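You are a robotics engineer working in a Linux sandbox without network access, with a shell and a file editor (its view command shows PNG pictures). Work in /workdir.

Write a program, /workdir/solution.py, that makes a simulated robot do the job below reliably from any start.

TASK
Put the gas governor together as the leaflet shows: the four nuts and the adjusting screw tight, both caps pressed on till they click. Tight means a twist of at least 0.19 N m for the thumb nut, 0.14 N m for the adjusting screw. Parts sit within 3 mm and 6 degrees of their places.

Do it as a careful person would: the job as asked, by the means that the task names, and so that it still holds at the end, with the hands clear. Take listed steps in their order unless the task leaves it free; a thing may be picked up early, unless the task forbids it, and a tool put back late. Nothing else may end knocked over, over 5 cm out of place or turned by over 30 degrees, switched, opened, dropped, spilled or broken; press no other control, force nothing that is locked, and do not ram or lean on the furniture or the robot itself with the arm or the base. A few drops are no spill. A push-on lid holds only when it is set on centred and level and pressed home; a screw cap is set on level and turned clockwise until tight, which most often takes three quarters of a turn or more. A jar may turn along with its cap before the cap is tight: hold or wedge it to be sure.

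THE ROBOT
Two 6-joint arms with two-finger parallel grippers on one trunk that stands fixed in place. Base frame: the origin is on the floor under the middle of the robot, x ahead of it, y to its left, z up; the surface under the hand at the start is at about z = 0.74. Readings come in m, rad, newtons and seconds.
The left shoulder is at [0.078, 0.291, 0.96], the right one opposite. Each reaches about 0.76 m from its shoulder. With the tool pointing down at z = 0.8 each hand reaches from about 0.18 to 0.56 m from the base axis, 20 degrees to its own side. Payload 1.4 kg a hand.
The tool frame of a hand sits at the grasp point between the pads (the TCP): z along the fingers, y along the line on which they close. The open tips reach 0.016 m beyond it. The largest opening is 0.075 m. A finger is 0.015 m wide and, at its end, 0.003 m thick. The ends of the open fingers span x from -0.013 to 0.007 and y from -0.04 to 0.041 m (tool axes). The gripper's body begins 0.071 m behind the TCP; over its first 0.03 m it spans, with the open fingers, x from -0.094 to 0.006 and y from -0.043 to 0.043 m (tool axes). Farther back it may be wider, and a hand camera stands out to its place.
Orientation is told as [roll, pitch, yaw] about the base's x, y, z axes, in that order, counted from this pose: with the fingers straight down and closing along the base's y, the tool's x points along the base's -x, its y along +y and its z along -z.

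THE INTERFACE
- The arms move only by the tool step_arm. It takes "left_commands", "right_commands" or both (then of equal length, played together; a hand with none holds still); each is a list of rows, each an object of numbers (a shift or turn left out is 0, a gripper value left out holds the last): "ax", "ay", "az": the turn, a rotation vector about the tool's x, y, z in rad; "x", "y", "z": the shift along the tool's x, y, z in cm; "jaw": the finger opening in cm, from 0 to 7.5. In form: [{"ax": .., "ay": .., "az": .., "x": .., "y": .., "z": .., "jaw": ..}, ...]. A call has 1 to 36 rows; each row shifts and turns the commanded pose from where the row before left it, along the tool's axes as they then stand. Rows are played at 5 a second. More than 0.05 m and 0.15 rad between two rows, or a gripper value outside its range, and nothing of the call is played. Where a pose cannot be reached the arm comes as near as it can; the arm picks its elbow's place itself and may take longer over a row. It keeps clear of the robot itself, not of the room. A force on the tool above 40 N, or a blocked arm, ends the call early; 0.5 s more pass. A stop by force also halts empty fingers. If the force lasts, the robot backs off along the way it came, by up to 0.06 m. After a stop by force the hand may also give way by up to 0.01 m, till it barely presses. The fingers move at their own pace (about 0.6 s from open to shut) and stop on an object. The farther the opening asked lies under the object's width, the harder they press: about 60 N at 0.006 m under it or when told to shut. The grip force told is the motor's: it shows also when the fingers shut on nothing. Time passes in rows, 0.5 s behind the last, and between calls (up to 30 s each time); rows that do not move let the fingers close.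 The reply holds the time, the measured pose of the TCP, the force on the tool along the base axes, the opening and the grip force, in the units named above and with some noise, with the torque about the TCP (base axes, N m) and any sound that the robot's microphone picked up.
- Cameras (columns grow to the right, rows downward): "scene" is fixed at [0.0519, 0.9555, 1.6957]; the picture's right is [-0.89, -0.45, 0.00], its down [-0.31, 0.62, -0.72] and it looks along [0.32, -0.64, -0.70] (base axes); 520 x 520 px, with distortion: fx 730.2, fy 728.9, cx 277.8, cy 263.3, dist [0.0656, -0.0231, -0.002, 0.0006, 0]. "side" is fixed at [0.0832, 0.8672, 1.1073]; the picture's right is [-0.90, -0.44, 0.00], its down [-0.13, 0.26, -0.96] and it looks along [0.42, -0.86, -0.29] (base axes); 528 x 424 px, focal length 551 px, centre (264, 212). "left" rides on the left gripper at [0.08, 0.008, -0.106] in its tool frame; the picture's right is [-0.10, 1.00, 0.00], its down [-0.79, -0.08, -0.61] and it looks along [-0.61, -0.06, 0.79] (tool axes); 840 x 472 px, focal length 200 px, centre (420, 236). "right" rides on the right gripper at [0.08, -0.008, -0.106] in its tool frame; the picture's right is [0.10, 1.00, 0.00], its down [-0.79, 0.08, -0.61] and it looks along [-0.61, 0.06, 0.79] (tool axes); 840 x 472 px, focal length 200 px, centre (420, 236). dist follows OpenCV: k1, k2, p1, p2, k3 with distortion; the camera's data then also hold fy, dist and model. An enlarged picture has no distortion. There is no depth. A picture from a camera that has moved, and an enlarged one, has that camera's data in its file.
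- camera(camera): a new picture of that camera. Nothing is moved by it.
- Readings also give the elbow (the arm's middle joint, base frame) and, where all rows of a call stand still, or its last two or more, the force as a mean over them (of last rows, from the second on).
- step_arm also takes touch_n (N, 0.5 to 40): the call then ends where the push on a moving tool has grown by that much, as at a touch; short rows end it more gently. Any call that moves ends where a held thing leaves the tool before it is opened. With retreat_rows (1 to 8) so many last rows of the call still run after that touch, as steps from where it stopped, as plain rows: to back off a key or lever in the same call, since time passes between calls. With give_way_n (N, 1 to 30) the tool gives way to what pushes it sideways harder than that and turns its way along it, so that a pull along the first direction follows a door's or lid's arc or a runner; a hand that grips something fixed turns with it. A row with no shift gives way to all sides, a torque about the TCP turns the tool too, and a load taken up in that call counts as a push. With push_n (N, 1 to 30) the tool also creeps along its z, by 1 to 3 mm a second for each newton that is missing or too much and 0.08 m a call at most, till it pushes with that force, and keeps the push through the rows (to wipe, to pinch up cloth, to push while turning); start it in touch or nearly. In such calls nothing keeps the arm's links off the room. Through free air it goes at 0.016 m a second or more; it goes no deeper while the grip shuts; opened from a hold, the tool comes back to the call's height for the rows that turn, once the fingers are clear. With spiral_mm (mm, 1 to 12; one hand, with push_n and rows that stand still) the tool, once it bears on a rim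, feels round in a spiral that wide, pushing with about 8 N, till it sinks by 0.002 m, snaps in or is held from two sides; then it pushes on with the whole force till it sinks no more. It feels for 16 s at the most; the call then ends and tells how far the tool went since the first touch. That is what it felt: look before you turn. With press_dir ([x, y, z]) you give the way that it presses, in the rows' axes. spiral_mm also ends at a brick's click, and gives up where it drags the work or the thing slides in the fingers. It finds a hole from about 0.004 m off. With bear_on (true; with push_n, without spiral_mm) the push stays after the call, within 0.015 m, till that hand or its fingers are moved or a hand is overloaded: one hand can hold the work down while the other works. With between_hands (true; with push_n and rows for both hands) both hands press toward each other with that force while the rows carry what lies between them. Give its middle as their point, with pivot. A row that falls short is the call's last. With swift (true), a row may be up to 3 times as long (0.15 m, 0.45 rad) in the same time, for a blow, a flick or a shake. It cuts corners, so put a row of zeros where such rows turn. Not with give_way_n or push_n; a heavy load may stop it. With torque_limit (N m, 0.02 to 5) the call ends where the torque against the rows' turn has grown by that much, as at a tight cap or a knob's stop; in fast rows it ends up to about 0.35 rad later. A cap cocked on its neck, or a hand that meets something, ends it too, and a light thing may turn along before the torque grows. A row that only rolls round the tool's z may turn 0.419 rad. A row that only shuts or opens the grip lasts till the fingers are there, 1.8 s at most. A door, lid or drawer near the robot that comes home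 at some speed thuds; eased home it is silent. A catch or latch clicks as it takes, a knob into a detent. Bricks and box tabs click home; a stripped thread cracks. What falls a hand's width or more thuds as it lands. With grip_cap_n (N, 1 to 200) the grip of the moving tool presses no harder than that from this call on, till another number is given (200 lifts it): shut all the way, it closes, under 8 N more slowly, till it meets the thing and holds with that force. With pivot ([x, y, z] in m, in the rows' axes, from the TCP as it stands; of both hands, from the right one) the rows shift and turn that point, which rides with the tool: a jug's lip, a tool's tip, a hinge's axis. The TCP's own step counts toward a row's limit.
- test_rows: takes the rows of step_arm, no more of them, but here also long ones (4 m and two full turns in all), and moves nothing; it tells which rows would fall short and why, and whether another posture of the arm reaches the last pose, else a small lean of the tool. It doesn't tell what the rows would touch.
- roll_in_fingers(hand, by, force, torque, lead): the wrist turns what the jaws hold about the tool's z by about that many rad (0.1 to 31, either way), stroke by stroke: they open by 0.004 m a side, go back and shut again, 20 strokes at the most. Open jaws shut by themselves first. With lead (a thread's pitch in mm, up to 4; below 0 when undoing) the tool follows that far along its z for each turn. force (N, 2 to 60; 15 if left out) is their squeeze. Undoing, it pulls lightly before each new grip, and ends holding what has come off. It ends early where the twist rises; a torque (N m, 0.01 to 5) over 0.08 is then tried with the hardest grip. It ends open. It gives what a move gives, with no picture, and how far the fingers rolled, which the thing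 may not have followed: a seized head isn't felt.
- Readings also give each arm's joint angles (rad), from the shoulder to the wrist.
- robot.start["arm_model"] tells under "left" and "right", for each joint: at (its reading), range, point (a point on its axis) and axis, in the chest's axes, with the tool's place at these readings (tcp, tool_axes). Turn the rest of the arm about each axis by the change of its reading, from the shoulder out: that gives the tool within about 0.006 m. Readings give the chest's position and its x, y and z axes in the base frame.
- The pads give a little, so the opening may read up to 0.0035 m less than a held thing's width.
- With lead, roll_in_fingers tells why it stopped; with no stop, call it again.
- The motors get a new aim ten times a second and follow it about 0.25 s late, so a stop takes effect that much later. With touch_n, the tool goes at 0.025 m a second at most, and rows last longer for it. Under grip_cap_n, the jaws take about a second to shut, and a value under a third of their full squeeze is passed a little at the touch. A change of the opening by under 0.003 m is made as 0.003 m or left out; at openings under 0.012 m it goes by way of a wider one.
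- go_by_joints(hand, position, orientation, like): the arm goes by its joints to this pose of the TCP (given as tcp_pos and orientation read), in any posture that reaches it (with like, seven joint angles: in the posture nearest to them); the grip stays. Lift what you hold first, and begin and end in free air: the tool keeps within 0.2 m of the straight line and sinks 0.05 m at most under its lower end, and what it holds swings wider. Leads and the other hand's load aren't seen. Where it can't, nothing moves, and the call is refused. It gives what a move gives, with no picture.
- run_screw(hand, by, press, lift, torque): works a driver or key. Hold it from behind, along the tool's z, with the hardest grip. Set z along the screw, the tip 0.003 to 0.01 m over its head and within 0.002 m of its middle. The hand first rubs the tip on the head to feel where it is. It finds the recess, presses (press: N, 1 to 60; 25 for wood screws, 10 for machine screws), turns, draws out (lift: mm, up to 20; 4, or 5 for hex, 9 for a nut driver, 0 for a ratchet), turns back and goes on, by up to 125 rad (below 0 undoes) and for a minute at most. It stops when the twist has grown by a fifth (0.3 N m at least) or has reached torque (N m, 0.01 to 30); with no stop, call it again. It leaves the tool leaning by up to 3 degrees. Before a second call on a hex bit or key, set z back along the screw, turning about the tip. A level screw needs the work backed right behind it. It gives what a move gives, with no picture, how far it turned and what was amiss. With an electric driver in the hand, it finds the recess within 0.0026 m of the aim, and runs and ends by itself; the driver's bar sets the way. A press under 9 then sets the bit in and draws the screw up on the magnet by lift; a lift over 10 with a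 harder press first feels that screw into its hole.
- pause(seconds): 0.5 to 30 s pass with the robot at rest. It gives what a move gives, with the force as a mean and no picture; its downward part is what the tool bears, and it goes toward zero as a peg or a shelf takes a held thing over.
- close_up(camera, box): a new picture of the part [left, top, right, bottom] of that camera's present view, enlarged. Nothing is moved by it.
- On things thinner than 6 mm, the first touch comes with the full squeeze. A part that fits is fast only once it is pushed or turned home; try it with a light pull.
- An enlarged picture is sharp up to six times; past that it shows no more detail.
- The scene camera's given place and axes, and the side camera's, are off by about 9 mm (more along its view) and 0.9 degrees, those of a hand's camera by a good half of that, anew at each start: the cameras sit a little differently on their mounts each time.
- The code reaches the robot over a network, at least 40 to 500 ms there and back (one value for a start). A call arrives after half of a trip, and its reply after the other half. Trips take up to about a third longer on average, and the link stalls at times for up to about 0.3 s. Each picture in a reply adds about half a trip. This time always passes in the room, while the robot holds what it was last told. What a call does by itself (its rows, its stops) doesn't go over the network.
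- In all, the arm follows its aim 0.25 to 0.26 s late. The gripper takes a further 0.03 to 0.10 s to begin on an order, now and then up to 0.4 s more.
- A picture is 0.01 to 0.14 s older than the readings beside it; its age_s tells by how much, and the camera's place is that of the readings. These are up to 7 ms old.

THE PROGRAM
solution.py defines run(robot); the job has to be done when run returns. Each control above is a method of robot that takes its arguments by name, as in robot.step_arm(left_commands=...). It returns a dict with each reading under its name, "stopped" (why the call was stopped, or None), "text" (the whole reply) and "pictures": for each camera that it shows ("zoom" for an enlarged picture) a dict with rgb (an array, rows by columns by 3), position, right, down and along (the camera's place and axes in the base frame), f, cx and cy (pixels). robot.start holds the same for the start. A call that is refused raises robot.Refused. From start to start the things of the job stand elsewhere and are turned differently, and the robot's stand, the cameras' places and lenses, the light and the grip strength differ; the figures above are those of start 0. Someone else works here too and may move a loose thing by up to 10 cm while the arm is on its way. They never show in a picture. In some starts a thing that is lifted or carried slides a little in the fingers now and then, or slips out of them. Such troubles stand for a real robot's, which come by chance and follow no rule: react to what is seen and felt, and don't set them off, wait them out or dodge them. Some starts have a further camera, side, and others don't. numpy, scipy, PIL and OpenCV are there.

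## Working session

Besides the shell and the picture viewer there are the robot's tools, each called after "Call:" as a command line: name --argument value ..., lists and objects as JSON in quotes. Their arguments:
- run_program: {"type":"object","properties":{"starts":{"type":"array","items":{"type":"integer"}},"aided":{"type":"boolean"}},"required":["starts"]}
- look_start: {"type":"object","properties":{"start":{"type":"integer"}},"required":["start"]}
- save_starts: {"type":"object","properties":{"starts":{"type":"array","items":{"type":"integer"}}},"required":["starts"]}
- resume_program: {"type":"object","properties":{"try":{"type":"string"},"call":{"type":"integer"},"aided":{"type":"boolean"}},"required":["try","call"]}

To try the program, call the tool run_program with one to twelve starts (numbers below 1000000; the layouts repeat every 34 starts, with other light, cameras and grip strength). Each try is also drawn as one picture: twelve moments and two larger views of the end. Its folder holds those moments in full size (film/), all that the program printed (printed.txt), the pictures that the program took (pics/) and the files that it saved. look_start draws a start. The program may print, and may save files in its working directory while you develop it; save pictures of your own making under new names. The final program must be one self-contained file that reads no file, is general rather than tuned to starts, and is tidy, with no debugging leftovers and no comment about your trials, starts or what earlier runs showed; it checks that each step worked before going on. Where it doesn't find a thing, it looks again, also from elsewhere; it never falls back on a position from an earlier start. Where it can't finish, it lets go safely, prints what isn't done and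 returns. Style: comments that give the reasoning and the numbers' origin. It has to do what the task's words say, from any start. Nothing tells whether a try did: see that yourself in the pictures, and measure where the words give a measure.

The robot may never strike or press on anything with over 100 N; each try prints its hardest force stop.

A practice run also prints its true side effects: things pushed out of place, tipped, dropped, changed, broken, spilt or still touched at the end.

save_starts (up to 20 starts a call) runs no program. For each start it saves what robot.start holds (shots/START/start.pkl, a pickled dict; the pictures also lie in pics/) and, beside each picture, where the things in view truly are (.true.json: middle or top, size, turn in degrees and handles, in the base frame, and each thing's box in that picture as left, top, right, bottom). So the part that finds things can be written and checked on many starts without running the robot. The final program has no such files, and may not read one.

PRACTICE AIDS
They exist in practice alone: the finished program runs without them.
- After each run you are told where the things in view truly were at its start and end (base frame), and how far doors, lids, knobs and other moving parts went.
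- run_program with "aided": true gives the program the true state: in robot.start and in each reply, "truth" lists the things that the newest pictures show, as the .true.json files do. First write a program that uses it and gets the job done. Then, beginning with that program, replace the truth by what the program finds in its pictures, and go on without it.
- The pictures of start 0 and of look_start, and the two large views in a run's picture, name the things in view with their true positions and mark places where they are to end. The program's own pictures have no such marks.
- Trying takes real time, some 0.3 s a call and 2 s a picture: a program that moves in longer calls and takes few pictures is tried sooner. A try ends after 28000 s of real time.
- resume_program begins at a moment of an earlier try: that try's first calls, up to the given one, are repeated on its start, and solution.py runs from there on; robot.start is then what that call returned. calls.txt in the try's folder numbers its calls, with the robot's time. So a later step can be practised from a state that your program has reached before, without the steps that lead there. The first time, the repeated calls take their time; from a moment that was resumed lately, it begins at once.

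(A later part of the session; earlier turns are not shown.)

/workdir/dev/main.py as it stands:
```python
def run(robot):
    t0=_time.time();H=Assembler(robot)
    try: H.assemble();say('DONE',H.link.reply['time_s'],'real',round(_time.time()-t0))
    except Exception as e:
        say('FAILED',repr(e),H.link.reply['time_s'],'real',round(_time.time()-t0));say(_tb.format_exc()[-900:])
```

```bash
cd /workdir && wc -l src/* dev/dbg.py dev/main.py && cat src/10_geometry.py src/20_shapes.py
```

```text
   97 src/10_geometry.py
  224 src/20_shapes.py
  191 src/30_fitting.py
  249 src/40_arm.py
  138 src/50_bench.py
  303 src/60_handling.py
  165 src/70_survey.py
  295 src/80_assembly.py
   66 dev/dbg.py
    5 dev/main.py
 1733 total
import math

import cv2
import numpy as np
from scipy import ndimage
from scipy.optimize import least_squares

# Lengths are in mm and angles in rad throughout; the robot's m and cm are converted in Arm.
TABLE = 740.0  # height of the bench, from the task
UP = np.array([0.0, 0.0, 1.0])


class Trouble(Exception):
    """A step did not work out."""


# ---------------------------------------------------------------- rigid motions

def rotation(vector):
    return cv2.Rodrigues(np.asarray(vector, float))[0]


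def rotvec(matrix):
    """Rotation vector of a matrix; OpenCV's own rounds small turns off to zero."""
    axis = 0.5 * np.array([matrix[2, 1] - matrix[1, 2], matrix[0, 2] - matrix[2, 0], matrix[1, 0] - matrix[0, 1]])
    sine, cosine = np.linalg.norm(axis), 0.5 * (np.trace(matrix) - 1)
    if cosine < -0.9:
        return cv2.Rodrigues(np.ascontiguousarray(matrix))[0].ravel()
    return axis * (math.atan2(sine, cosine) / sine if sine > 1e-9 else 1.0)


def about_z(angle):
    return rotation([0, 0, angle])


def unit(v):
    v = np.asarray(v, float)
    return v / (np.linalg.norm(v, axis=-1, keepdims=True) + 1e-12)


def turn_onto(a, b):
    """The shortest turn that takes the direction a to b."""
    axis = np.cross(a, b)
    return rotation(unit(axis) * math.atan2(np.linalg.norm(axis), np.dot(a, b)))


def wrap(angle, period=2 * math.pi):
    return (angle + period / 2) % period - period / 2


def orthonormal(matrix):
    u, _, v = np.linalg.svd(np.array(matrix, float))
    return u @ v


class Pose:
    """A frame: axes R (columns) and origin t. `a @ b` chains frames or maps points."""

    def __init__(self, t=(0, 0, 0), R=None):
        self.t = np.array(t, float)
        self.R = np.eye(3) if R is None else np.array(R, float)

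    def __matmul__(self, other):
        if isinstance(other, Pose):
            return Pose(self.R @ other.t + self.t, self.R @ other.R)
        return np.asarray(other, float) @ self.R.T + self.t

    def inv(self):
        return Pose(-self.R.T @ self.t, self.R.T)

    def moved(self, shift):
        return Pose(self.t + shift, self.R)

    def raised(self, height):
        return self.moved(UP * height)

    @property
    def yaw(self):
        return math.atan2(self.R[1, 0] - self.R[0, 1], self.R[0, 0] + self.R[1, 1])

    @property
    def lean(self):
        return math.acos(min(1.0, self.R[2, 2]))


def standing(xy, yaw=0.0, z=TABLE):
    return Pose([xy[0], xy[1], z], about_z(yaw))


def pointing_down(heading, tilt=0.0):
    """Tool axes with the camera looking along `heading`, the fingers leaning that way by `tilt`."""
    return about_z(heading) @ rotation([0, -tilt, 0]) @ np.diag([-1.0, 1.0, -1.0])


def heading_of(tool):
    return math.atan2(-tool.R[0, 1], tool.R[1, 1])


# ---------------------------------------------------------------- shapes
# All sizes were measured in enlarged pictures of the parts. A part's frame has its origin in the
# middle of its foot and z up its axis, the way it stands on the bench and sits in the governor.

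SKIN = 0.2  # solids are shrunk by this much, so that an edge is not hidden by its own faces


class Shape:
    """Edges that show in pictures, and the solid that hides what lies behind it."""

    def __init__(self, radius, height, symmetry=0.0):
        self.radius, self.height, self.symmetry = radius, height, symmetry  # symmetry 0: round
        self.edges, self.walls, self.solids = [], [], []
        self.posts = []  # upright cylinders (x, y, radius, top) that together wrap it

    @property
    def size(self):
        """Radius of the ball round its middle that holds it."""
        return math.hypot(self.radius, self.height / 2)

    @property
    def yaw_doubt(self):
        return 0.1 if self.symmetry else 1e-4

    def yaws(self, turn, step=0.05):
        """The turns worth trying, up to `turn` either way."""
        return np.arange(-turn, turn + step / 2, step) if self.symmetry else [0.0]

    def line(self, a, b, spacing=3.0):
        a, b = np.array(a, float), np.array(b, float)
        n = max(2, round(np.linalg.norm(b - a) / spacing))
        along = 0.06 + 0.88 * (np.arange(n) + 0.5) / n
        self.edges.append(np.c_[a + along[:, None] * (b - a), np.tile(unit(b - a), (n, 1))])
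        return self

    def polygon(self, corners, z, spacing=3.0):
        for a, b in zip(corners, np.roll(corners, -1, 0)):
            self.line([*a, z], [*b, z], spacing)
        return self

    def ring(self, r, z, at=(0, 0)):
        n = int(np.clip(4 * r, 12, 56))
        a = (np.arange(n) + 0.5) * 2 * np.pi / n
        c, s = np.cos(a), np.sin(a)
        self.edges.append(np.c_[at[0] + r * c, at[1] + r * s, np.full(n, z), -s, c, 0 * a])
        return self

    def turned(self, profile, bore=0.0, at=(0, 0), no_edge=()):
        """A round solid from its (radius, height) corners, bottom to top, with a bore through it."""
        radii, heights = np.array(profile, float).T
        for i, (r, z) in enumerate(profile):
            self.posts.append((*at, r, z))
            if i not in no_edge:
                self.ring(r, z, at)
            if i and r == radii[i - 1] and z - heights[i - 1] > 3:
                self.walls.append((*at, r, heights[i - 1], z))
        if bore and 'bore' not in no_edge:
            self.ring(bore, heights[-1], at)
        steps = heights + 1e-4 * np.arange(len(heights))

        def solid(x, y, z):
            r = np.hypot(x - at[0], y - at[1])
            return (r < np.interp(z + SKIN, steps, radii, 0, 0) - SKIN) & (r > (bore + SKIN if bore else -1))
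        self.solids.append(solid)
        return self

    def plate(self, half, thickness, hole=0.0, hollow=lambda r, z: False):
        """A square with 6 mm cut off its corners, and holes for the studs."""
        cut = half - 6
        corners = [(half, cut), (cut, half), (-cut, half), (-half, cut),
                   (-half, -cut), (-cut, -half), (cut, -half), (half, -cut)]
        self.polygon(corners, thickness)
        self.posts += [(x * k, y * k, half - 39 * k + 1, thickness) for x, y in STUDS for k in (0.5, 1)]
        self.posts.append((0, 0, half, thickness))
        if thickness > 3:
            self.polygon(corners, 0, 8.0)
        if thickness > 20:
            for corner in corners:
                self.line([*corner, 0], [*corner, thickness], 6.0)
        for stud in STUDS if hole else []:
            self.ring(hole, thickness, stud)
        self.solids.append(lambda x, y, z: (np.maximum(abs(x), abs(y)) < half - SKIN)
                           & (abs(x) + abs(y) < half + cut - SKIN) & (z > 0) & (z < thickness - SKIN)
                           & np.logical_not(hollow(np.hypot(x, y), z)))
        return self

    def plus(self, other, offset):
        """This shape with another one fixed to it."""
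        dx, dy, dz = offset
        both = Shape(self.radius, max(self.height, dz + other.height), self.symmetry)
        both.edges = self.edges + [e + [dx, dy, dz, 0, 0, 0] for e in other.edges]
        both.walls = self.walls + [(x + dx, y + dy, r, a + dz, b + dz) for x, y, r, a, b in other.walls]
        both.posts = self.posts + [(x + dx, y + dy, r, top + dz) for x, y, r, top in other.posts]
        both.solids = self.solids + [lambda x, y, z: other.contains(np.stack([x - dx, y - dy, z - dz], -1))]
        return both

    def squashed(self, along, factor):
        """This shape, made narrower in one direction."""
        narrow = np.eye(3) + (factor - 1) * np.outer(along, along)
        thin = Shape(self.radius, self.height, self.symmetry)
        thin.edges = [np.c_[e[:, :3] @ narrow, unit(e[:, 3:] @ narrow)] for e in self.edges]
        thin.solids = [lambda x, y, z: self.contains(np.stack([x, y, z], -1) @ np.linalg.inv(narrow))]
        return thin

    def contains(self, points):
        near = ((np.hypot(points[..., 0], points[..., 1]) < self.radius + 1)
                & (points[..., 2] > -1) & (points[..., 2] < self.height + 1))
        inside = np.zeros(near.shape, bool)
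        x, y, z = points[near].T
        inside[near] = np.any([solid(x, y, z) for solid in self.solids], 0)
        return inside

    def blocks(self):
        """Points whose convex hull wraps it."""
        return [np.vstack(self.edges)[:, :3]]

    def outline(self, eye):
        """Points and directions of all edges, with the cylinders' flanks as seen from `eye`."""
        flanks = Shape(0, 0)
        for x, y, r, z0, z1 in self.walls:
            dx, dy = eye[0] - x, eye[1] - y
            half = math.acos(min(1.0, r / (math.hypot(dx, dy) + 1e-9)))
            for a in math.atan2(dy, dx) + np.array([half, -half]):
                foot = x + r * math.cos(a), y + r * math.sin(a)
                flanks.line([*foot, z0], [*foot, z1], 2.2)
        rows = np.vstack(self.edges + flanks.edges)
        return rows[:, :3], rows[:, 3:]


STUDS = [(39.0, 39.0), (-39.0, 39.0), (-39.0, -39.0), (39.0, -39.0)]
STUD_TOP = 70.0
NIPPLE = (64.0, 0.0)  # the test point, on the port along the body's +x
NIPPLE_TOP = 54.0


def body_shape():
    body = Shape(78, STUD_TOP, 2 * math.pi)
    body.plate(50, 46, hollow=lambda r, z: ((r < 33) & (z > 38 - SKIN)) | ((r < 19 + SKIN) & (z > 12)))
    recess = [(33 * math.cos(a), 33 * math.sin(a)) for a in np.arange(16) * math.pi / 8]
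    body.polygon(recess, 46, 4.0).polygon(recess, 38, 4.0).ring(18.9, 38)
    for stud in STUDS:
        body.turned([(3, 46), (3, 68), (1.7, STUD_TOP)], at=stud, no_edge=(0, 1))
    hexagon = [(21 * math.cos(a), 20 + 21 * math.sin(a)) for a in np.arange(6) * math.pi / 3]
    for side in (1, -1):
        body.posts.append((56 * side, 0, 27, 38))
        for a, b in zip(hexagon, np.roll(hexagon, 1, 0)):
            body.line([50 * side, *a], [73.9 * side, *a], 4.0).line([73.9 * side, *a], [73.9 * side, *b], 4.0)
    body.solids.append(lambda x, y, z: (abs(x) > 49) & (abs(x) < 73.9 - SKIN) & (abs(z - 20) < 18.2 - SKIN)
                       & (0.866 * abs(y) + 0.5 * abs(z - 20) < 18.2 - SKIN))
    return body.turned([(6.5, 38), (6.5, 42), (3.9, 42), (3.9, 52.5), (2.9, NIPPLE_TOP)], at=NIPPLE,
                       no_edge=(0, 1, 2, 3))


SHAPES = {
    'body': body_shape(),
    'filter ring': Shape(18.4, 33).turned([(18.4, 1.4), (18.4, 31.5), (18.05, 33)], bore=15.35,
                                          no_edge=(1, 'bore')).ring(14.05, 32.1),
    'valve spindle': Shape(13.5, 44).turned([(13.45, 1.9), (13.45, 5.8), (6.2, 5.8), (6.2, 33.8), (3.95, 33.8),
                                             (3.95, 41.4), (2.5, 44)]),
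    'diaphragm': Shape(66, 19.5, math.pi / 2).plate(49.5, 2, hole=3.6).turned(
        [(13.4, 2), (13.4, 14), (7.9, 14), (7.9, 17.8), (6.45, 19.5)]),
    'spring': Shape(12, 38).turned([(11.55, 1.7), (11.55, 36.3)], bore=8.5),
    'spring button': Shape(13, 15).turned([(8, 0), (8, 5), (13, 5), (13, 13), (11.5, 15)], no_edge=(0, 1)),
    'cover': Shape(67, 71, math.pi / 2).plate(50, 6, hole=3.3, hollow=lambda r, z: r < 15).turned(
        [(34.8, 6), (17.85, 20.7), (17.85, 70.5)], bore=14.3),
    'thumb nut': Shape(12.6, 13).turned([(8, 0), (8, 4.3), (12.6, 4.3), (12.6, 11.5), (12.1, 12.25), (11.75, 13)],
                                        bore=4.1, no_edge=(0, 1, 3)).ring(3.28, 12),
    'adjusting screw': Shape(14.4, 25).turned([(14.4, 1.4), (14.4, 10.9), (12.6, 10.9), (12.6, 23), (12.15, 23.9),
                                               (11, 25)], no_edge=(2, 3)),
    'dust cap': Shape(21.6, 27).turned([(21.55, 0), (21.55, 25.4), (20, 27)]),
    'test point cap': Shape(7.5, 18).turned([(7.5, 0.3), (7.5, 16), (6, 18)]),
}


class Gripper:
    """The hand in the tool frame: two triangular plates, straight on the camera's side, and their slide."""

    TIP = 16.0
    THICKNESS = [0, 27, 61, 70], [2.7, 7.6, 20.6, 23]  # of a finger, by the height over its tip
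    BACK = [0, 21, 46, 58, 66], [6.5, 22.4, 46.4, 64, 94]  # how far it reaches along -x there
    radius, height = 70.0, -100.0  # wraps all that the camera can see of it

    def __init__(self, opening):
        self.half = opening / 2

    def outline(self):
        drawn = Shape(45, 0)
        for side in (1, -1):
            outer = [(6, 2.64, 15), (5.74, 7.61, -11.5), (7.1, 20.6, -45)]
            inner = [(5, 0.19, 16), (-6.45, 0.17, 16), (-22.4, 0.18, -5), (-46.4, 2.15, -30)]
            apex = [(5.5, 1.0, 15.6), (5.5, 2.0, 15.6)]
            for chain, spacing in ((outer, 2.0), (inner, 2.5), (apex, 0.25)):
                points = [(x, side * (self.half + y), z) for x, y, z in chain]
                    drawn.line(a, b, spacing)
        return drawn

    def contains(self, points, margin=0.6):
        x, out, up = points[..., 0], abs(points[..., 1]) - self.half, self.TIP - points[..., 2]
        finger = ((up > -margin) & (out > 0.4 - margin) & (out < np.interp(up, *self.THICKNESS) + margin)
                  & (x < 6.3 + margin) & (x > -np.interp(up, *self.BACK) - margin))
        return finger | (up > 69 - margin) & (out < max(23, 45 - self.half) + margin) & (x < 8 + margin)

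    def hull(self):
        """Points on the fingers, the slide, the wrist and the camera with its rod."""
        points = []
        for up in (0, 5, 10, 16, 23, 31, 40, 49, 58, 66):
            back, thickness = np.interp(up, *self.BACK), np.interp(up, *self.THICKNESS)
            points += [(x, side * (self.half + out), self.TIP - up) for side in (1, -1) for out in (0, thickness)
                       for x in np.linspace(-back, 6, int(back / 12) + 3)]
        points += [(x, y, -68) for x in np.linspace(-94, 8, 8) for y in np.linspace(-48, 48, 7)]
        points += [(-44 + 50 * math.cos(a), 50 * math.sin(a), z) for a in np.arange(8) * math.pi / 4
                   for z in (-110, -170)]
        points += [(x, y, -112 + z) for x, z in ((20, 10), (45, 10), (65, 0), (76, 16), (87, 23), (98, 12), (109, 0))
                   for y in (-26, -9, 9, 26)]
        return np.array(points, float)

    def blocks(self):
        """The convex pieces that hide the view from the hand's camera: each finger, and all behind them."""
        points = self.hull()
        fingers = points[points[:, 2] > -60]
        slide = [(x, y, z) for x, z in ((8, -52), (-100, -48), (-100, -150), (8, -130)) for y in (-62, 62)]
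        return fingers[fingers[:, 1] > 0], fingers[fingers[:, 1] < 0], np.array(slide, float)
```

```bash
cd /workdir && cat src/30_fitting.py src/40_arm.py
```

```text
# ---------------------------------------------------------------- fitting shapes to pictures

def camera_of(picture):
    return Pose(1000 * np.array(picture['position']), orthonormal([picture[k] for k in ('right', 'down', 'along')]).T)


class View:
    """A picture, with the camera's frame (x right, y down, z ahead) as well as it is known."""

    def __init__(self, picture, camera, blockers=()):
        self.rgb, self.camera, self.blockers = picture['rgb'], camera, list(blockers)
        self.f = picture['f']
        self.centre = np.array([picture['cx'], picture['cy']]) - 0.5
        self.size = np.array(self.rgb.shape[1::-1])
        self._smooth = None

    @property
    def smooth(self):
        """Lightly smoothed, with dark tones lifted, so that black parts show against black fingers."""
        if self._smooth is None:
            blurred = cv2.GaussianBlur(self.rgb.astype(np.float32), (0, 0), 0.9)
            self._smooth = 255 * ((blurred + 8) / 263) ** np.float32(0.7)
        return self._smooth

    @property
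    def tones(self):
        """Per pixel, as logarithms that exposure leaves alone: green excess, red over blue, and brightness."""
        r, g, b = np.log(cv2.GaussianBlur(self.rgb.astype(np.float32), (0, 0), 0.7) + 6).transpose(2, 0, 1)
        return np.dstack([g - (r + b) / 2, (r - b) / 2, (r + g + b) / 3])

    def project(self, points):
        seen = self.camera.inv() @ points
        return seen[..., :2] / np.maximum(seen[..., 2:], 1.0) * self.f + self.centre

    def covered(self, *clouds):
        """The pixels that the convex hulls of these sets of points cover."""
        mask = np.zeros(self.rgb.shape[:2], np.uint8)
        for points in clouds:
            cv2.fillConvexPoly(mask, cv2.convexHull(np.round(self.project(points)).astype(np.int32)), 1)
        return mask > 0

    def within(self, pixels, border=3):
        return np.all((pixels > border) & (pixels < self.size - 1 - border), -1)

    def scale(self, point):
        """Pixels per mm at a point."""
        return self.f / max((self.camera.inv() @ point)[2], 1.0)

    def unhidden(self, points, solids):
        """Walks along each line of sight where it passes a solid, to see if that is in the way."""
        rays = self.camera.t - points
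        length = np.linalg.norm(rays, axis=1)[:, None]
        rays = rays / length
        clear = np.ones(len(points), bool)
        for solid, pose in solids:
            centre = pose @ [0, 0, solid.height / 2]
            size = math.hypot(solid.radius, solid.height / 2)
            passing = ((centre - points) * rays).sum(1)[:, None]
            near = clear & (np.linalg.norm(points + passing * rays - centre, axis=1) < size)
            steps = np.c_[np.tile(np.arange(0.7, 8, 0.6), (near.sum(), 1)),
                          np.clip(passing[near] + np.arange(-size, size, 1.6), 0.7, length[near])]
            path = points[near, None] + rays[near, None] * steps[..., None]
            clear[near] = ~solid.contains(pose.inv() @ path).any(1)
        return clear

    def visible_edges(self, shape, pose, others=()):
        points, directions = shape.outline(pose.inv() @ self.camera.t)
        solids = ([(shape, pose)] if shape.solids else []) + list(others) + self.blockers
        keep = self.unhidden(pose @ points, solids)
        return points[keep], directions[keep]

    def edge_pixels(self, pose, points, directions):
        """The pixels of edge points, and the edges' normals there."""
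        pixels = self.project(pose @ points)
        along = unit(self.project(pose @ (points + 0.05 * directions)) - pixels)
        return pixels, along[:, ::-1] * [1, -1]

    def crossings(self, pixels, normals, reach):
        """Where the colour steps along each normal (px), and how surely each step is an edge (0 to 1)."""
        s = np.arange(-reach - 1, reach + 1.01, 0.5)
        line = pixels[:, None] + normals[:, None] * s[:, None]
        profile = 0
        for aside in (-2, -1, 0, 1, 2):
            spots = (line + aside * (normals[:, ::-1] * [1, -1])[:, None]).astype(np.float32)
            profile = profile + cv2.remap(self.smooth, spots[..., 0], spots[..., 1], cv2.INTER_CUBIC,
                                          borderMode=cv2.BORDER_REPLICATE) / 5
        slope = np.linalg.norm(profile[:, 2:] - profile[:, :-2], axis=2)
        before, here, after = slope[:, :-2], slope[:, 1:-1], slope[:, 2:]
        offsets = s[2:-2] + 0.25 * np.clip((before - after) / np.minimum(before - 2 * here + after, -1e-6), -1, 1)
        # The mat's grain gives slopes of up to 4 grey levels a pixel, real edges 8 and more.
        return offsets, np.where((here >= before) & (here >= after), here ** 2 / (here ** 2 + 6.0 ** 2), 0)


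class Fit:
    def __init__(self, pose, support, shown, spread=None):
        self.pose = pose
        self.support = support  # how much of the outline that should show was found, 0 to 1
        self.shown = shown  # number of edge points that should show
        self.spread = spread  # covariance of the pose: shifts and turns along its own axes


def edge_field(view, centre, half, shrink):
    """Edge directions round a pixel as doubled-angle vectors, so that a dot product compares them."""
    n = int(half / shrink)
    to_picture = np.array([[shrink, 0, centre[0] - n * shrink], [0, shrink, centre[1] - n * shrink]], float)
    source = view.smooth if shrink < 1.3 else cv2.GaussianBlur(view.smooth, (0, 0), 0.45 * shrink)
    patch = cv2.warpAffine(source, to_picture, (2 * n + 1, 2 * n + 1), borderMode=cv2.BORDER_REPLICATE,
                           flags=cv2.INTER_LINEAR | cv2.WARP_INVERSE_MAP)
    gx, gy = cv2.Sobel(patch, -1, 1, 0) / 8, cv2.Sobel(patch, -1, 0, 1) / 8
    energy = (gx * gx + gy * gy).sum(2) + (7.0 + 1.5 * shrink) ** 2
    field = np.dstack([(gx * gx - gy * gy).sum(2) / energy, (2 * gx * gy).sum(2) / energy])
    return cv2.GaussianBlur(field.astype(np.float32), (0, 0), 0.7), n


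def search(view, shape, pose, reach, others=(), yaws=(0.0,), ranges=(1.0,), keep=1):
    """Slides the outline over the picture, by up to `reach` mm, turned by `yaws` and moved along the
    line of sight by the factors `ranges`. Returns the best few poses."""
    middle = pose @ [0, 0, shape.height / 2]
    scale, centre = view.scale(middle), view.project(middle)
    shrink = max(1.0, scale * max(shape.radius, reach / 2, 18) / 45)
    slide = int(reach * scale / shrink) + 1
    field, n = edge_field(view, centre, 1.9 * shape.size * scale / min(ranges) + (slide + 2) * shrink, shrink)
    planes = np.ascontiguousarray(field.transpose(2, 0, 1))
    windows = np.lib.stride_tricks.sliding_window_view(planes, (2 * slide + 1,) * 2, (1, 2))
    found = []
    for yaw in yaws:
        turned = pose @ Pose(R=about_z(yaw))
        points, directions = view.visible_edges(shape, turned, others)
        stride = len(points) // 160 + 1
        for factor in ranges if len(points) > 10 else ():
            trial = turned.moved((middle - view.camera.t) * (factor - 1))
            pixels, normals = view.edge_pixels(trial, points[::stride], directions[::stride])
            cells = np.clip(np.round((pixels - centre) / shrink).astype(int) + n - slide, 0, 2 * (n - slide))
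            score = np.zeros((2 * slide + 1,) * 2, np.float32)
            for (u, v), (a, b) in zip(cells, normals):
                score += windows[0, v, u] * np.float32(a * a - b * b) + windows[1, v, u] * np.float32(2 * a * b)
            v, u = np.unravel_index(score.argmax(), score.shape)
            shift = view.camera.R @ np.array([u - slide, v - slide, 0]) * shrink * factor / scale
            found.append((score[v, u] / len(cells), trial.moved(shift)))
    return [pose for _, pose in sorted(found, key=lambda item: -item[0])[:keep]]


def refine(view, shape, pose, sigmas, others=(), prior=None, reach=2.0):
    """Pulls the outline onto the picture's edges within `reach` mm. `sigmas` tell how far the pose may
    be from `prior`: shifts and turns along its own axes, about the shape's middle."""
    middle = Pose([0, 0, shape.height / 2])
    prior = (prior or pose) @ middle
    stiffness = np.diag(1 / np.square(sigmas))
    scale = view.scale(pose @ middle.t)
    fine = max(0.6, 0.12 * scale)  # px: the meshes' facets stray about 0.1 mm from true circles
    start = max(reach * scale, 3.0)
    for span, widths in ((start, [start / 2, start / 3, start / 5]), (4 * fine, [2 * fine, 1.4 * fine, fine, fine])):
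        points, directions = view.visible_edges(shape, pose, others)
        pixels, normals = view.edge_pixels(pose, points, directions)
        keep = view.within(pixels)
        if keep.sum() < 12:
            return Fit(pose, 0.0, 0)
        points, pixels, normals = points[keep], pixels[keep], normals[keep]
        offsets, sureness = view.crossings(pixels, normals, span)
        rows = np.arange(len(points))
        for width in np.maximum(widths, fine):
            def across(p):
                return ((view.project(p @ points) - pixels) * normals).sum(1)

            def nudged(d):
                return pose @ middle @ Pose(d[:3], rotation(d[3:])) @ middle.inv()
            now = across(pose)
            misses = offsets - now[:, None]
            pull = sureness * np.exp(-0.5 * (misses / width) ** 2)
            best = pull.argmax(1)
            miss, pull = misses[rows, best], pull[rows, best]
            # Neighbouring points err alike, hence a doubt of 1.5 widths for each of them.
            weight = pull / (1.5 * width) ** 2
            slopes = np.array([(across(nudged(d)) - now) / 1e-4 for d in 1e-4 * np.eye(6)]).T
            astray = (pose @ middle).inv() @ prior
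            information = slopes.T @ (slopes * weight[:, None]) + stiffness
            step = np.linalg.solve(information, slopes.T @ (weight * miss)
                                   + stiffness @ np.r_[astray.t, rotvec(astray.R)])
            pose = nudged(step)
    return Fit(pose, float(pull.mean()), len(points), np.linalg.inv(information))


def locate(view, shape, pose, reach, sigmas, others=(), yaws=(0.0,), ranges=(1.0,), keep=2, level=False):
    """The best fit of a shape that is expected near `pose`, and at about that height if `level`."""
    fits = [Fit(pose, 0.0, 0)]
    for start in search(view, shape, pose, reach, others, yaws, ranges, keep):
        sight = start.t - view.camera.t
        prior = start.moved(sight * (pose.t[2] - start.t[2]) / sight[2]) if level else start
        fits.append(refine(view, shape, start, sigmas, others, prior, max(1.2, shape.radius / 25)))
    return max(fits, key=lambda fit: fit.support)


# ---------------------------------------------------------------- the arms
# Link lengths and joint ranges are those of robot.start['arm_model']. The angles used here are the
# same for both arms: bearing, shoulder, elbow, wrist pitch, wrist yaw and roll.

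SHOULDER = (20.0, 960.0)  # out from the arm's upright axis, and height
UPPER_ARM, FOREARM, FOREARM_RISE, WRIST = 264.0, 252.2, 0.2402, 74.0
HAND = np.array([44.0, 0.0, 166.3])  # from the wrist's centre to the TCP, in the tool frame
LOWEST = np.array([-1.6, -1.536, FOREARM_RISE + 0.3, -1.536, -1.536, -2.059])
HIGHEST = np.array([1.6, 2.059, 3.054, 1.536, 1.536, 2.059])
BEND = 0.55  # with the elbow straighter than this, a mm of reach takes so much angle that the arm hunts
USUAL = np.array([0.0, 0.5, 1.6, 1.0, 0.0, 0.0])


def forward(angles, base):
    bearing, shoulder, elbow, pitch, yaw, roll = angles
    slope, hang = shoulder + elbow - math.pi / 2 - FOREARM_RISE, shoulder + elbow + pitch - math.pi
    out = SHOULDER[0] + UPPER_ARM * math.sin(shoulder) + FOREARM * math.cos(slope) - WRIST * math.sin(hang)
    z = SHOULDER[1] + UPPER_ARM * math.cos(shoulder) - FOREARM * math.sin(slope) - WRIST * math.cos(hang)
    axes = about_z(bearing) @ rotation([0, hang, 0]) @ rotation([yaw, 0, 0]) @ pointing_down(roll)
    return Pose(axes @ HAND + [base[0] + out * math.cos(bearing), base[1] + out * math.sin(bearing), z], axes)


def inverse(pose, base):
    """The angles for a pose. Beyond reach the elbow comes out overstretched, below its range."""
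    x, y, z = pose.t - pose.R @ HAND - [*base, 0]
    bearing = math.atan2(y, x)
    axes = about_z(-bearing) @ pose.R
    hang = math.atan2(-axes[0, 2], -axes[2, 2])
    out, up = math.hypot(x, y) + WRIST * math.sin(hang) - SHOULDER[0], z + WRIST * math.cos(hang) - SHOULDER[1]
    cosine = (out ** 2 + up ** 2 - UPPER_ARM ** 2 - FOREARM ** 2) / (2 * UPPER_ARM * FOREARM)
    bend = math.acos(max(cosine, -1)) if cosine < 1 else 1 - cosine
    shoulder = math.atan2(out, up) - math.atan2(FOREARM * math.sin(bend), UPPER_ARM + FOREARM * math.cos(bend))
    elbow = bend + FOREARM_RISE
    return np.array([bearing, shoulder, elbow, hang + math.pi - shoulder - elbow,
                     math.asin(np.clip(axes[1, 2], -1, 1)), math.atan2(-axes[1, 0], axes[1, 1])])


class Link:
    """The robot and its latest reply."""

    def __init__(self, robot):
        self.robot, self.reply, self.rested = robot, robot.start, True
        self.heard = ''  # the sounds since this was last cleared

    def call(self, control, **arguments):
        try:
            self.reply = getattr(self.robot, control)(**arguments)
        except self.robot.Refused as refusal:
            raise Trouble(f'a move was refused ({refusal})') from refusal
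        self.rested = control == 'pause'
        self.heard += ''.join(line for line in self.reply['text'].splitlines() if line.startswith('heard'))
        return self.reply

    def rest(self):
        """Pictures are a little older than the readings, so the two agree only once the arms are still."""
        if not self.rested:
            self.call('pause', seconds=0.5)


class Arm:
    """One arm. `read` is the tool's frame by the motors, `pose` the same with what the camera has
    taught about their error. All moves are given in the corrected terms."""

    # The error has an offset and a gain for each joint, a shift, and a turn of the camera about the
    # TCP. These are their likely sizes: the task tells of 2 to 6 degrees, most of it in the wrist.
    DOUBT = np.r_[0.012, 0.015, 0.015, 0.05, 0.04, 0.07, [0.012] * 6, [12.0] * 3, [0.007] * 3]

    def __init__(self, link, name):
        self.link, self.name = link, name
        self.side = 1 if name == 'left' else -1
        self.base = np.array([60.0, 300.0 * self.side])
        picture = link.robot.start['pictures'][name]
        self.mount = self.read.inv() @ camera_of(picture)
        self.lens = {key: picture[key] for key in ('f', 'cx', 'cy')}
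        self.error = np.zeros(len(self.DOUBT))
        self.grasp = None  # how the fingers hold a thing, if they do

    # readings

    def reading(self, key):
        return np.array(self.link.reply[f'{self.name}_{key}'])

    @property
    def read(self):
        roll, pitch, yaw = self.reading('orientation')
        turn = about_z(yaw) @ rotation([0, pitch, 0]) @ rotation([roll, 0, 0])
        return Pose(1000 * self.reading('tcp_pos'), turn @ pointing_down(0))

    @property
    def opening(self):
        return 1000 * float(self.reading('opening'))

    @property
    def pose(self):
        return self.corrected(self.read, self.error)

    @property
    def held(self):
        return self.grasp and self.grasp.thing

    # kinematics

    def corrected(self, read, error):
        angles = inverse(read, self.base)
        true = forward(angles + error[:6] + error[6:12] * (angles - USUAL), self.base)
        return (true @ forward(angles, self.base).inv() @ read).moved(error[12:15])

    def camera(self, read, error):
        return self.corrected(read, error) @ Pose(R=rotation(error[15:])) @ self.mount

    def angles(self, pose):
        """What the motors read when the tool truly has this pose."""
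        true = inverse(pose.moved(-self.error[12:15]), self.base)
        return USUAL + (true - USUAL - self.error[:6]) / (1 + self.error[6:12])

    def as_read(self, pose):
        return forward(self.angles(pose), self.base)

    def margin(self, pose):
        """How far (rad) the joints stay from their limits; negative if the pose is out of reach."""
        angles = self.angles(pose)
        return min((angles - LOWEST).min(), (HIGHEST - angles).min())

    def bend(self, pose):
        return self.angles(pose)[2] - FOREARM_RISE

    def bearing(self, point):
        return math.atan2(point[1] - self.base[1], point[0] - self.base[0])

    def distance(self, point):
        return math.hypot(point[0] - self.base[0], point[1] - self.base[1])

    def drawn_in(self, pose):
        """The pose, brought as much nearer to the arm's base as it takes to reach it."""
        inward = 4 * unit([*(self.base - pose.t[:2]), 0])
        while self.distance(pose.t) > 280:
            angles = self.angles(pose)
            if angles[2] > LOWEST[2] + 0.04 and angles[3] < HIGHEST[3] - 0.035:
                break
            pose = pose.moved(inward)
        return pose

    # moves

    def play(self, steps, opening=None, origin=None, **options):
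        """Runs through readings in turn, a row for each; a number among them is an opening for the jaws.
        Rows add to the last command, so starting from the present reading makes up for any lag. Where
        the hand is held fast that would build up force, and the last command is given as `origin`."""
        rows, last = [], origin or self.read
        for step in steps:
            if isinstance(step, Pose):
                change, last = last.inv() @ step, step
                rows.append(dict(zip(('x', 'y', 'z', 'ax', 'ay', 'az'),
                                     map(float, [*change.t / 10, *rotvec(change.R)]))))
            else:
                rows.append({'jaw': float(step) / 10})
        if opening is not None:
            rows[0]['jaw'] = float(np.clip(opening, 0, 75)) / 10
        for first in range(0, len(rows), 36):
            reply = self.link.call('step_arm', **{f'{self.name}_commands': rows[first:first + 36]}, **options)
            if reply['stopped']:
                break
        return reply

    def line(self, pose, stride=30.0, **options):
        """Moves straight to a pose by at most `stride` mm a row. The tool turns as it would if the
        joints went evenly, which takes the roll the way round that its range allows."""
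        start, first, last = self.read, inverse(self.read, self.base), self.angles(pose)
        shift = forward(last, self.base).t - start.t
        # The three pitch joints turn the tool by their sum; a row may turn 0.15 rad.
        change = last - first
        turn = math.hypot(abs(change[0]) + abs(change[5]), abs(change[1:4].sum()) + abs(change[4]))
        n = max(1, math.ceil(max(np.linalg.norm(shift), max(turn, abs(change[2])) * 30 / 0.14) / stride))
        return self.play([Pose(start.t + shift * k / n, forward(first + change * k / n, self.base).R)
                          for k in range(1, n + 1)], **options)

    def settle(self, pose, within=0.5, **options):
        """The soft joints stop short by some mm, so the rest of the way is asked for again."""
        for _ in range(4):
            reply = self.line(pose, **options)
            miss = self.pose.inv() @ pose
            if reply['stopped'] or np.linalg.norm(miss.t) < within and np.linalg.norm(rotvec(miss.R)) < within / 60:
                break
        return reply

    def jaws(self, opening, **options):
        return self.play([opening], **options)

    # pictures

    def look(self, point=None, span=None):
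        """A picture from the hand's camera: all of it, or enlarged to show `span` mm round a point."""
        self.link.rest()
        camera = self.camera(self.read, self.error)
        if point is None:
            picture = self.link.robot.camera(camera=self.name)['pictures'][self.name]
        else:
            seen = camera.inv() @ point
            depth = max(seen[2], 30.0)
            middle = np.array([self.lens['cx'], self.lens['cy']])
            zoom = np.clip(middle[1] * depth / (self.lens['f'] * span), 1.1, 6.0)
            half = np.floor(middle / zoom)
            centre = np.round(np.clip(seen[:2] / depth * self.lens['f'] + middle, half, 2 * middle - half))
            box = [int(v) for v in (*(centre - half), *(centre + half))]
            picture = self.link.robot.close_up(camera=self.name, box=box)['pictures']['zoom']
        load = [(self.held.shape, self.pose @ self.grasp.grip)] if self.grasp else []
        return View(picture, camera, [(Gripper(self.opening), self.pose)] + load)

    def aimed(self, place, target, twist=0.0):
        """The tool's pose with its camera at `place` and a free view of `target`. The fingers begin 31
        degrees off the tool's z, so the tool leans until the target is at most 22 degrees off it."""
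        sight = unit(target - place)
        bearing = self.bearing(place)
        axes = pointing_down(bearing + np.clip(wrap(math.atan2(sight[1], sight[0]) + twist - bearing), -1.7, 1.7))
        axes = rotation(unit(np.cross(-UP, sight)) * max(0.0, math.acos(-sight[2]) - 0.38)) @ axes
        return Pose(place - axes @ self.mount.t, axes)

    def calibrate_mount(self):
        """The camera sits some 5 mm off its given place. The outline of the fingers tells where."""
        for opening in (50, 65, 35):
            self.jaws(opening)
            view = self.look(self.pose @ [0, 0, -5], 45)
            view.blockers = []
            fit = locate(view, Gripper(self.opening).outline(), self.pose, 16, [6, 6, 6, 0.01, 0.002, 0.01],
                         ranges=np.arange(0.91, 1.1, 0.015), keep=3)
            if fit.support > 0.6:
                self.mount = fit.pose.inv() @ view.camera
                return
        raise Trouble(f'the {self.name} camera does not show its fingers')

    def calibrate(self, sightings, landmark, fixed):
        """Fits the error to sightings (reading, pose in the camera's frame) of a thing that stands level
        on the bench. Its place is fitted too unless it is `fixed`, and is returned."""
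        def place(x):
            return landmark if fixed else standing(landmark.t[:2] + 100 * x[-3:-1], landmark.yaw + x[-1])

        def misses(x):
            # Whatever the joints' errors, the task puts the fingertips only some mm from their reading.
            usual = forward(USUAL, self.base)
            rows = [np.r_[x[:12], (self.corrected(usual, x[:-3] * self.DOUBT).t - usual.t) / 6, x[15:]]]
            for read, seen in sightings:
                miss = self.camera(read, x[:-3] * self.DOUBT).inv() @ place(x) @ seen.inv()
                rows.append(np.r_[miss.t / 0.9, rotvec(miss.R) / 0.003])  # the play of the joints
            return np.concatenate(rows)
        x = least_squares(misses, np.r_[self.error / self.DOUBT, 0, 0, 0], method='lm', ftol=1e-3).x
        self.error = x[:-3] * self.DOUBT
        return place(x), abs(misses(x)[len(x):]).reshape(-1, 6).max(1)
```

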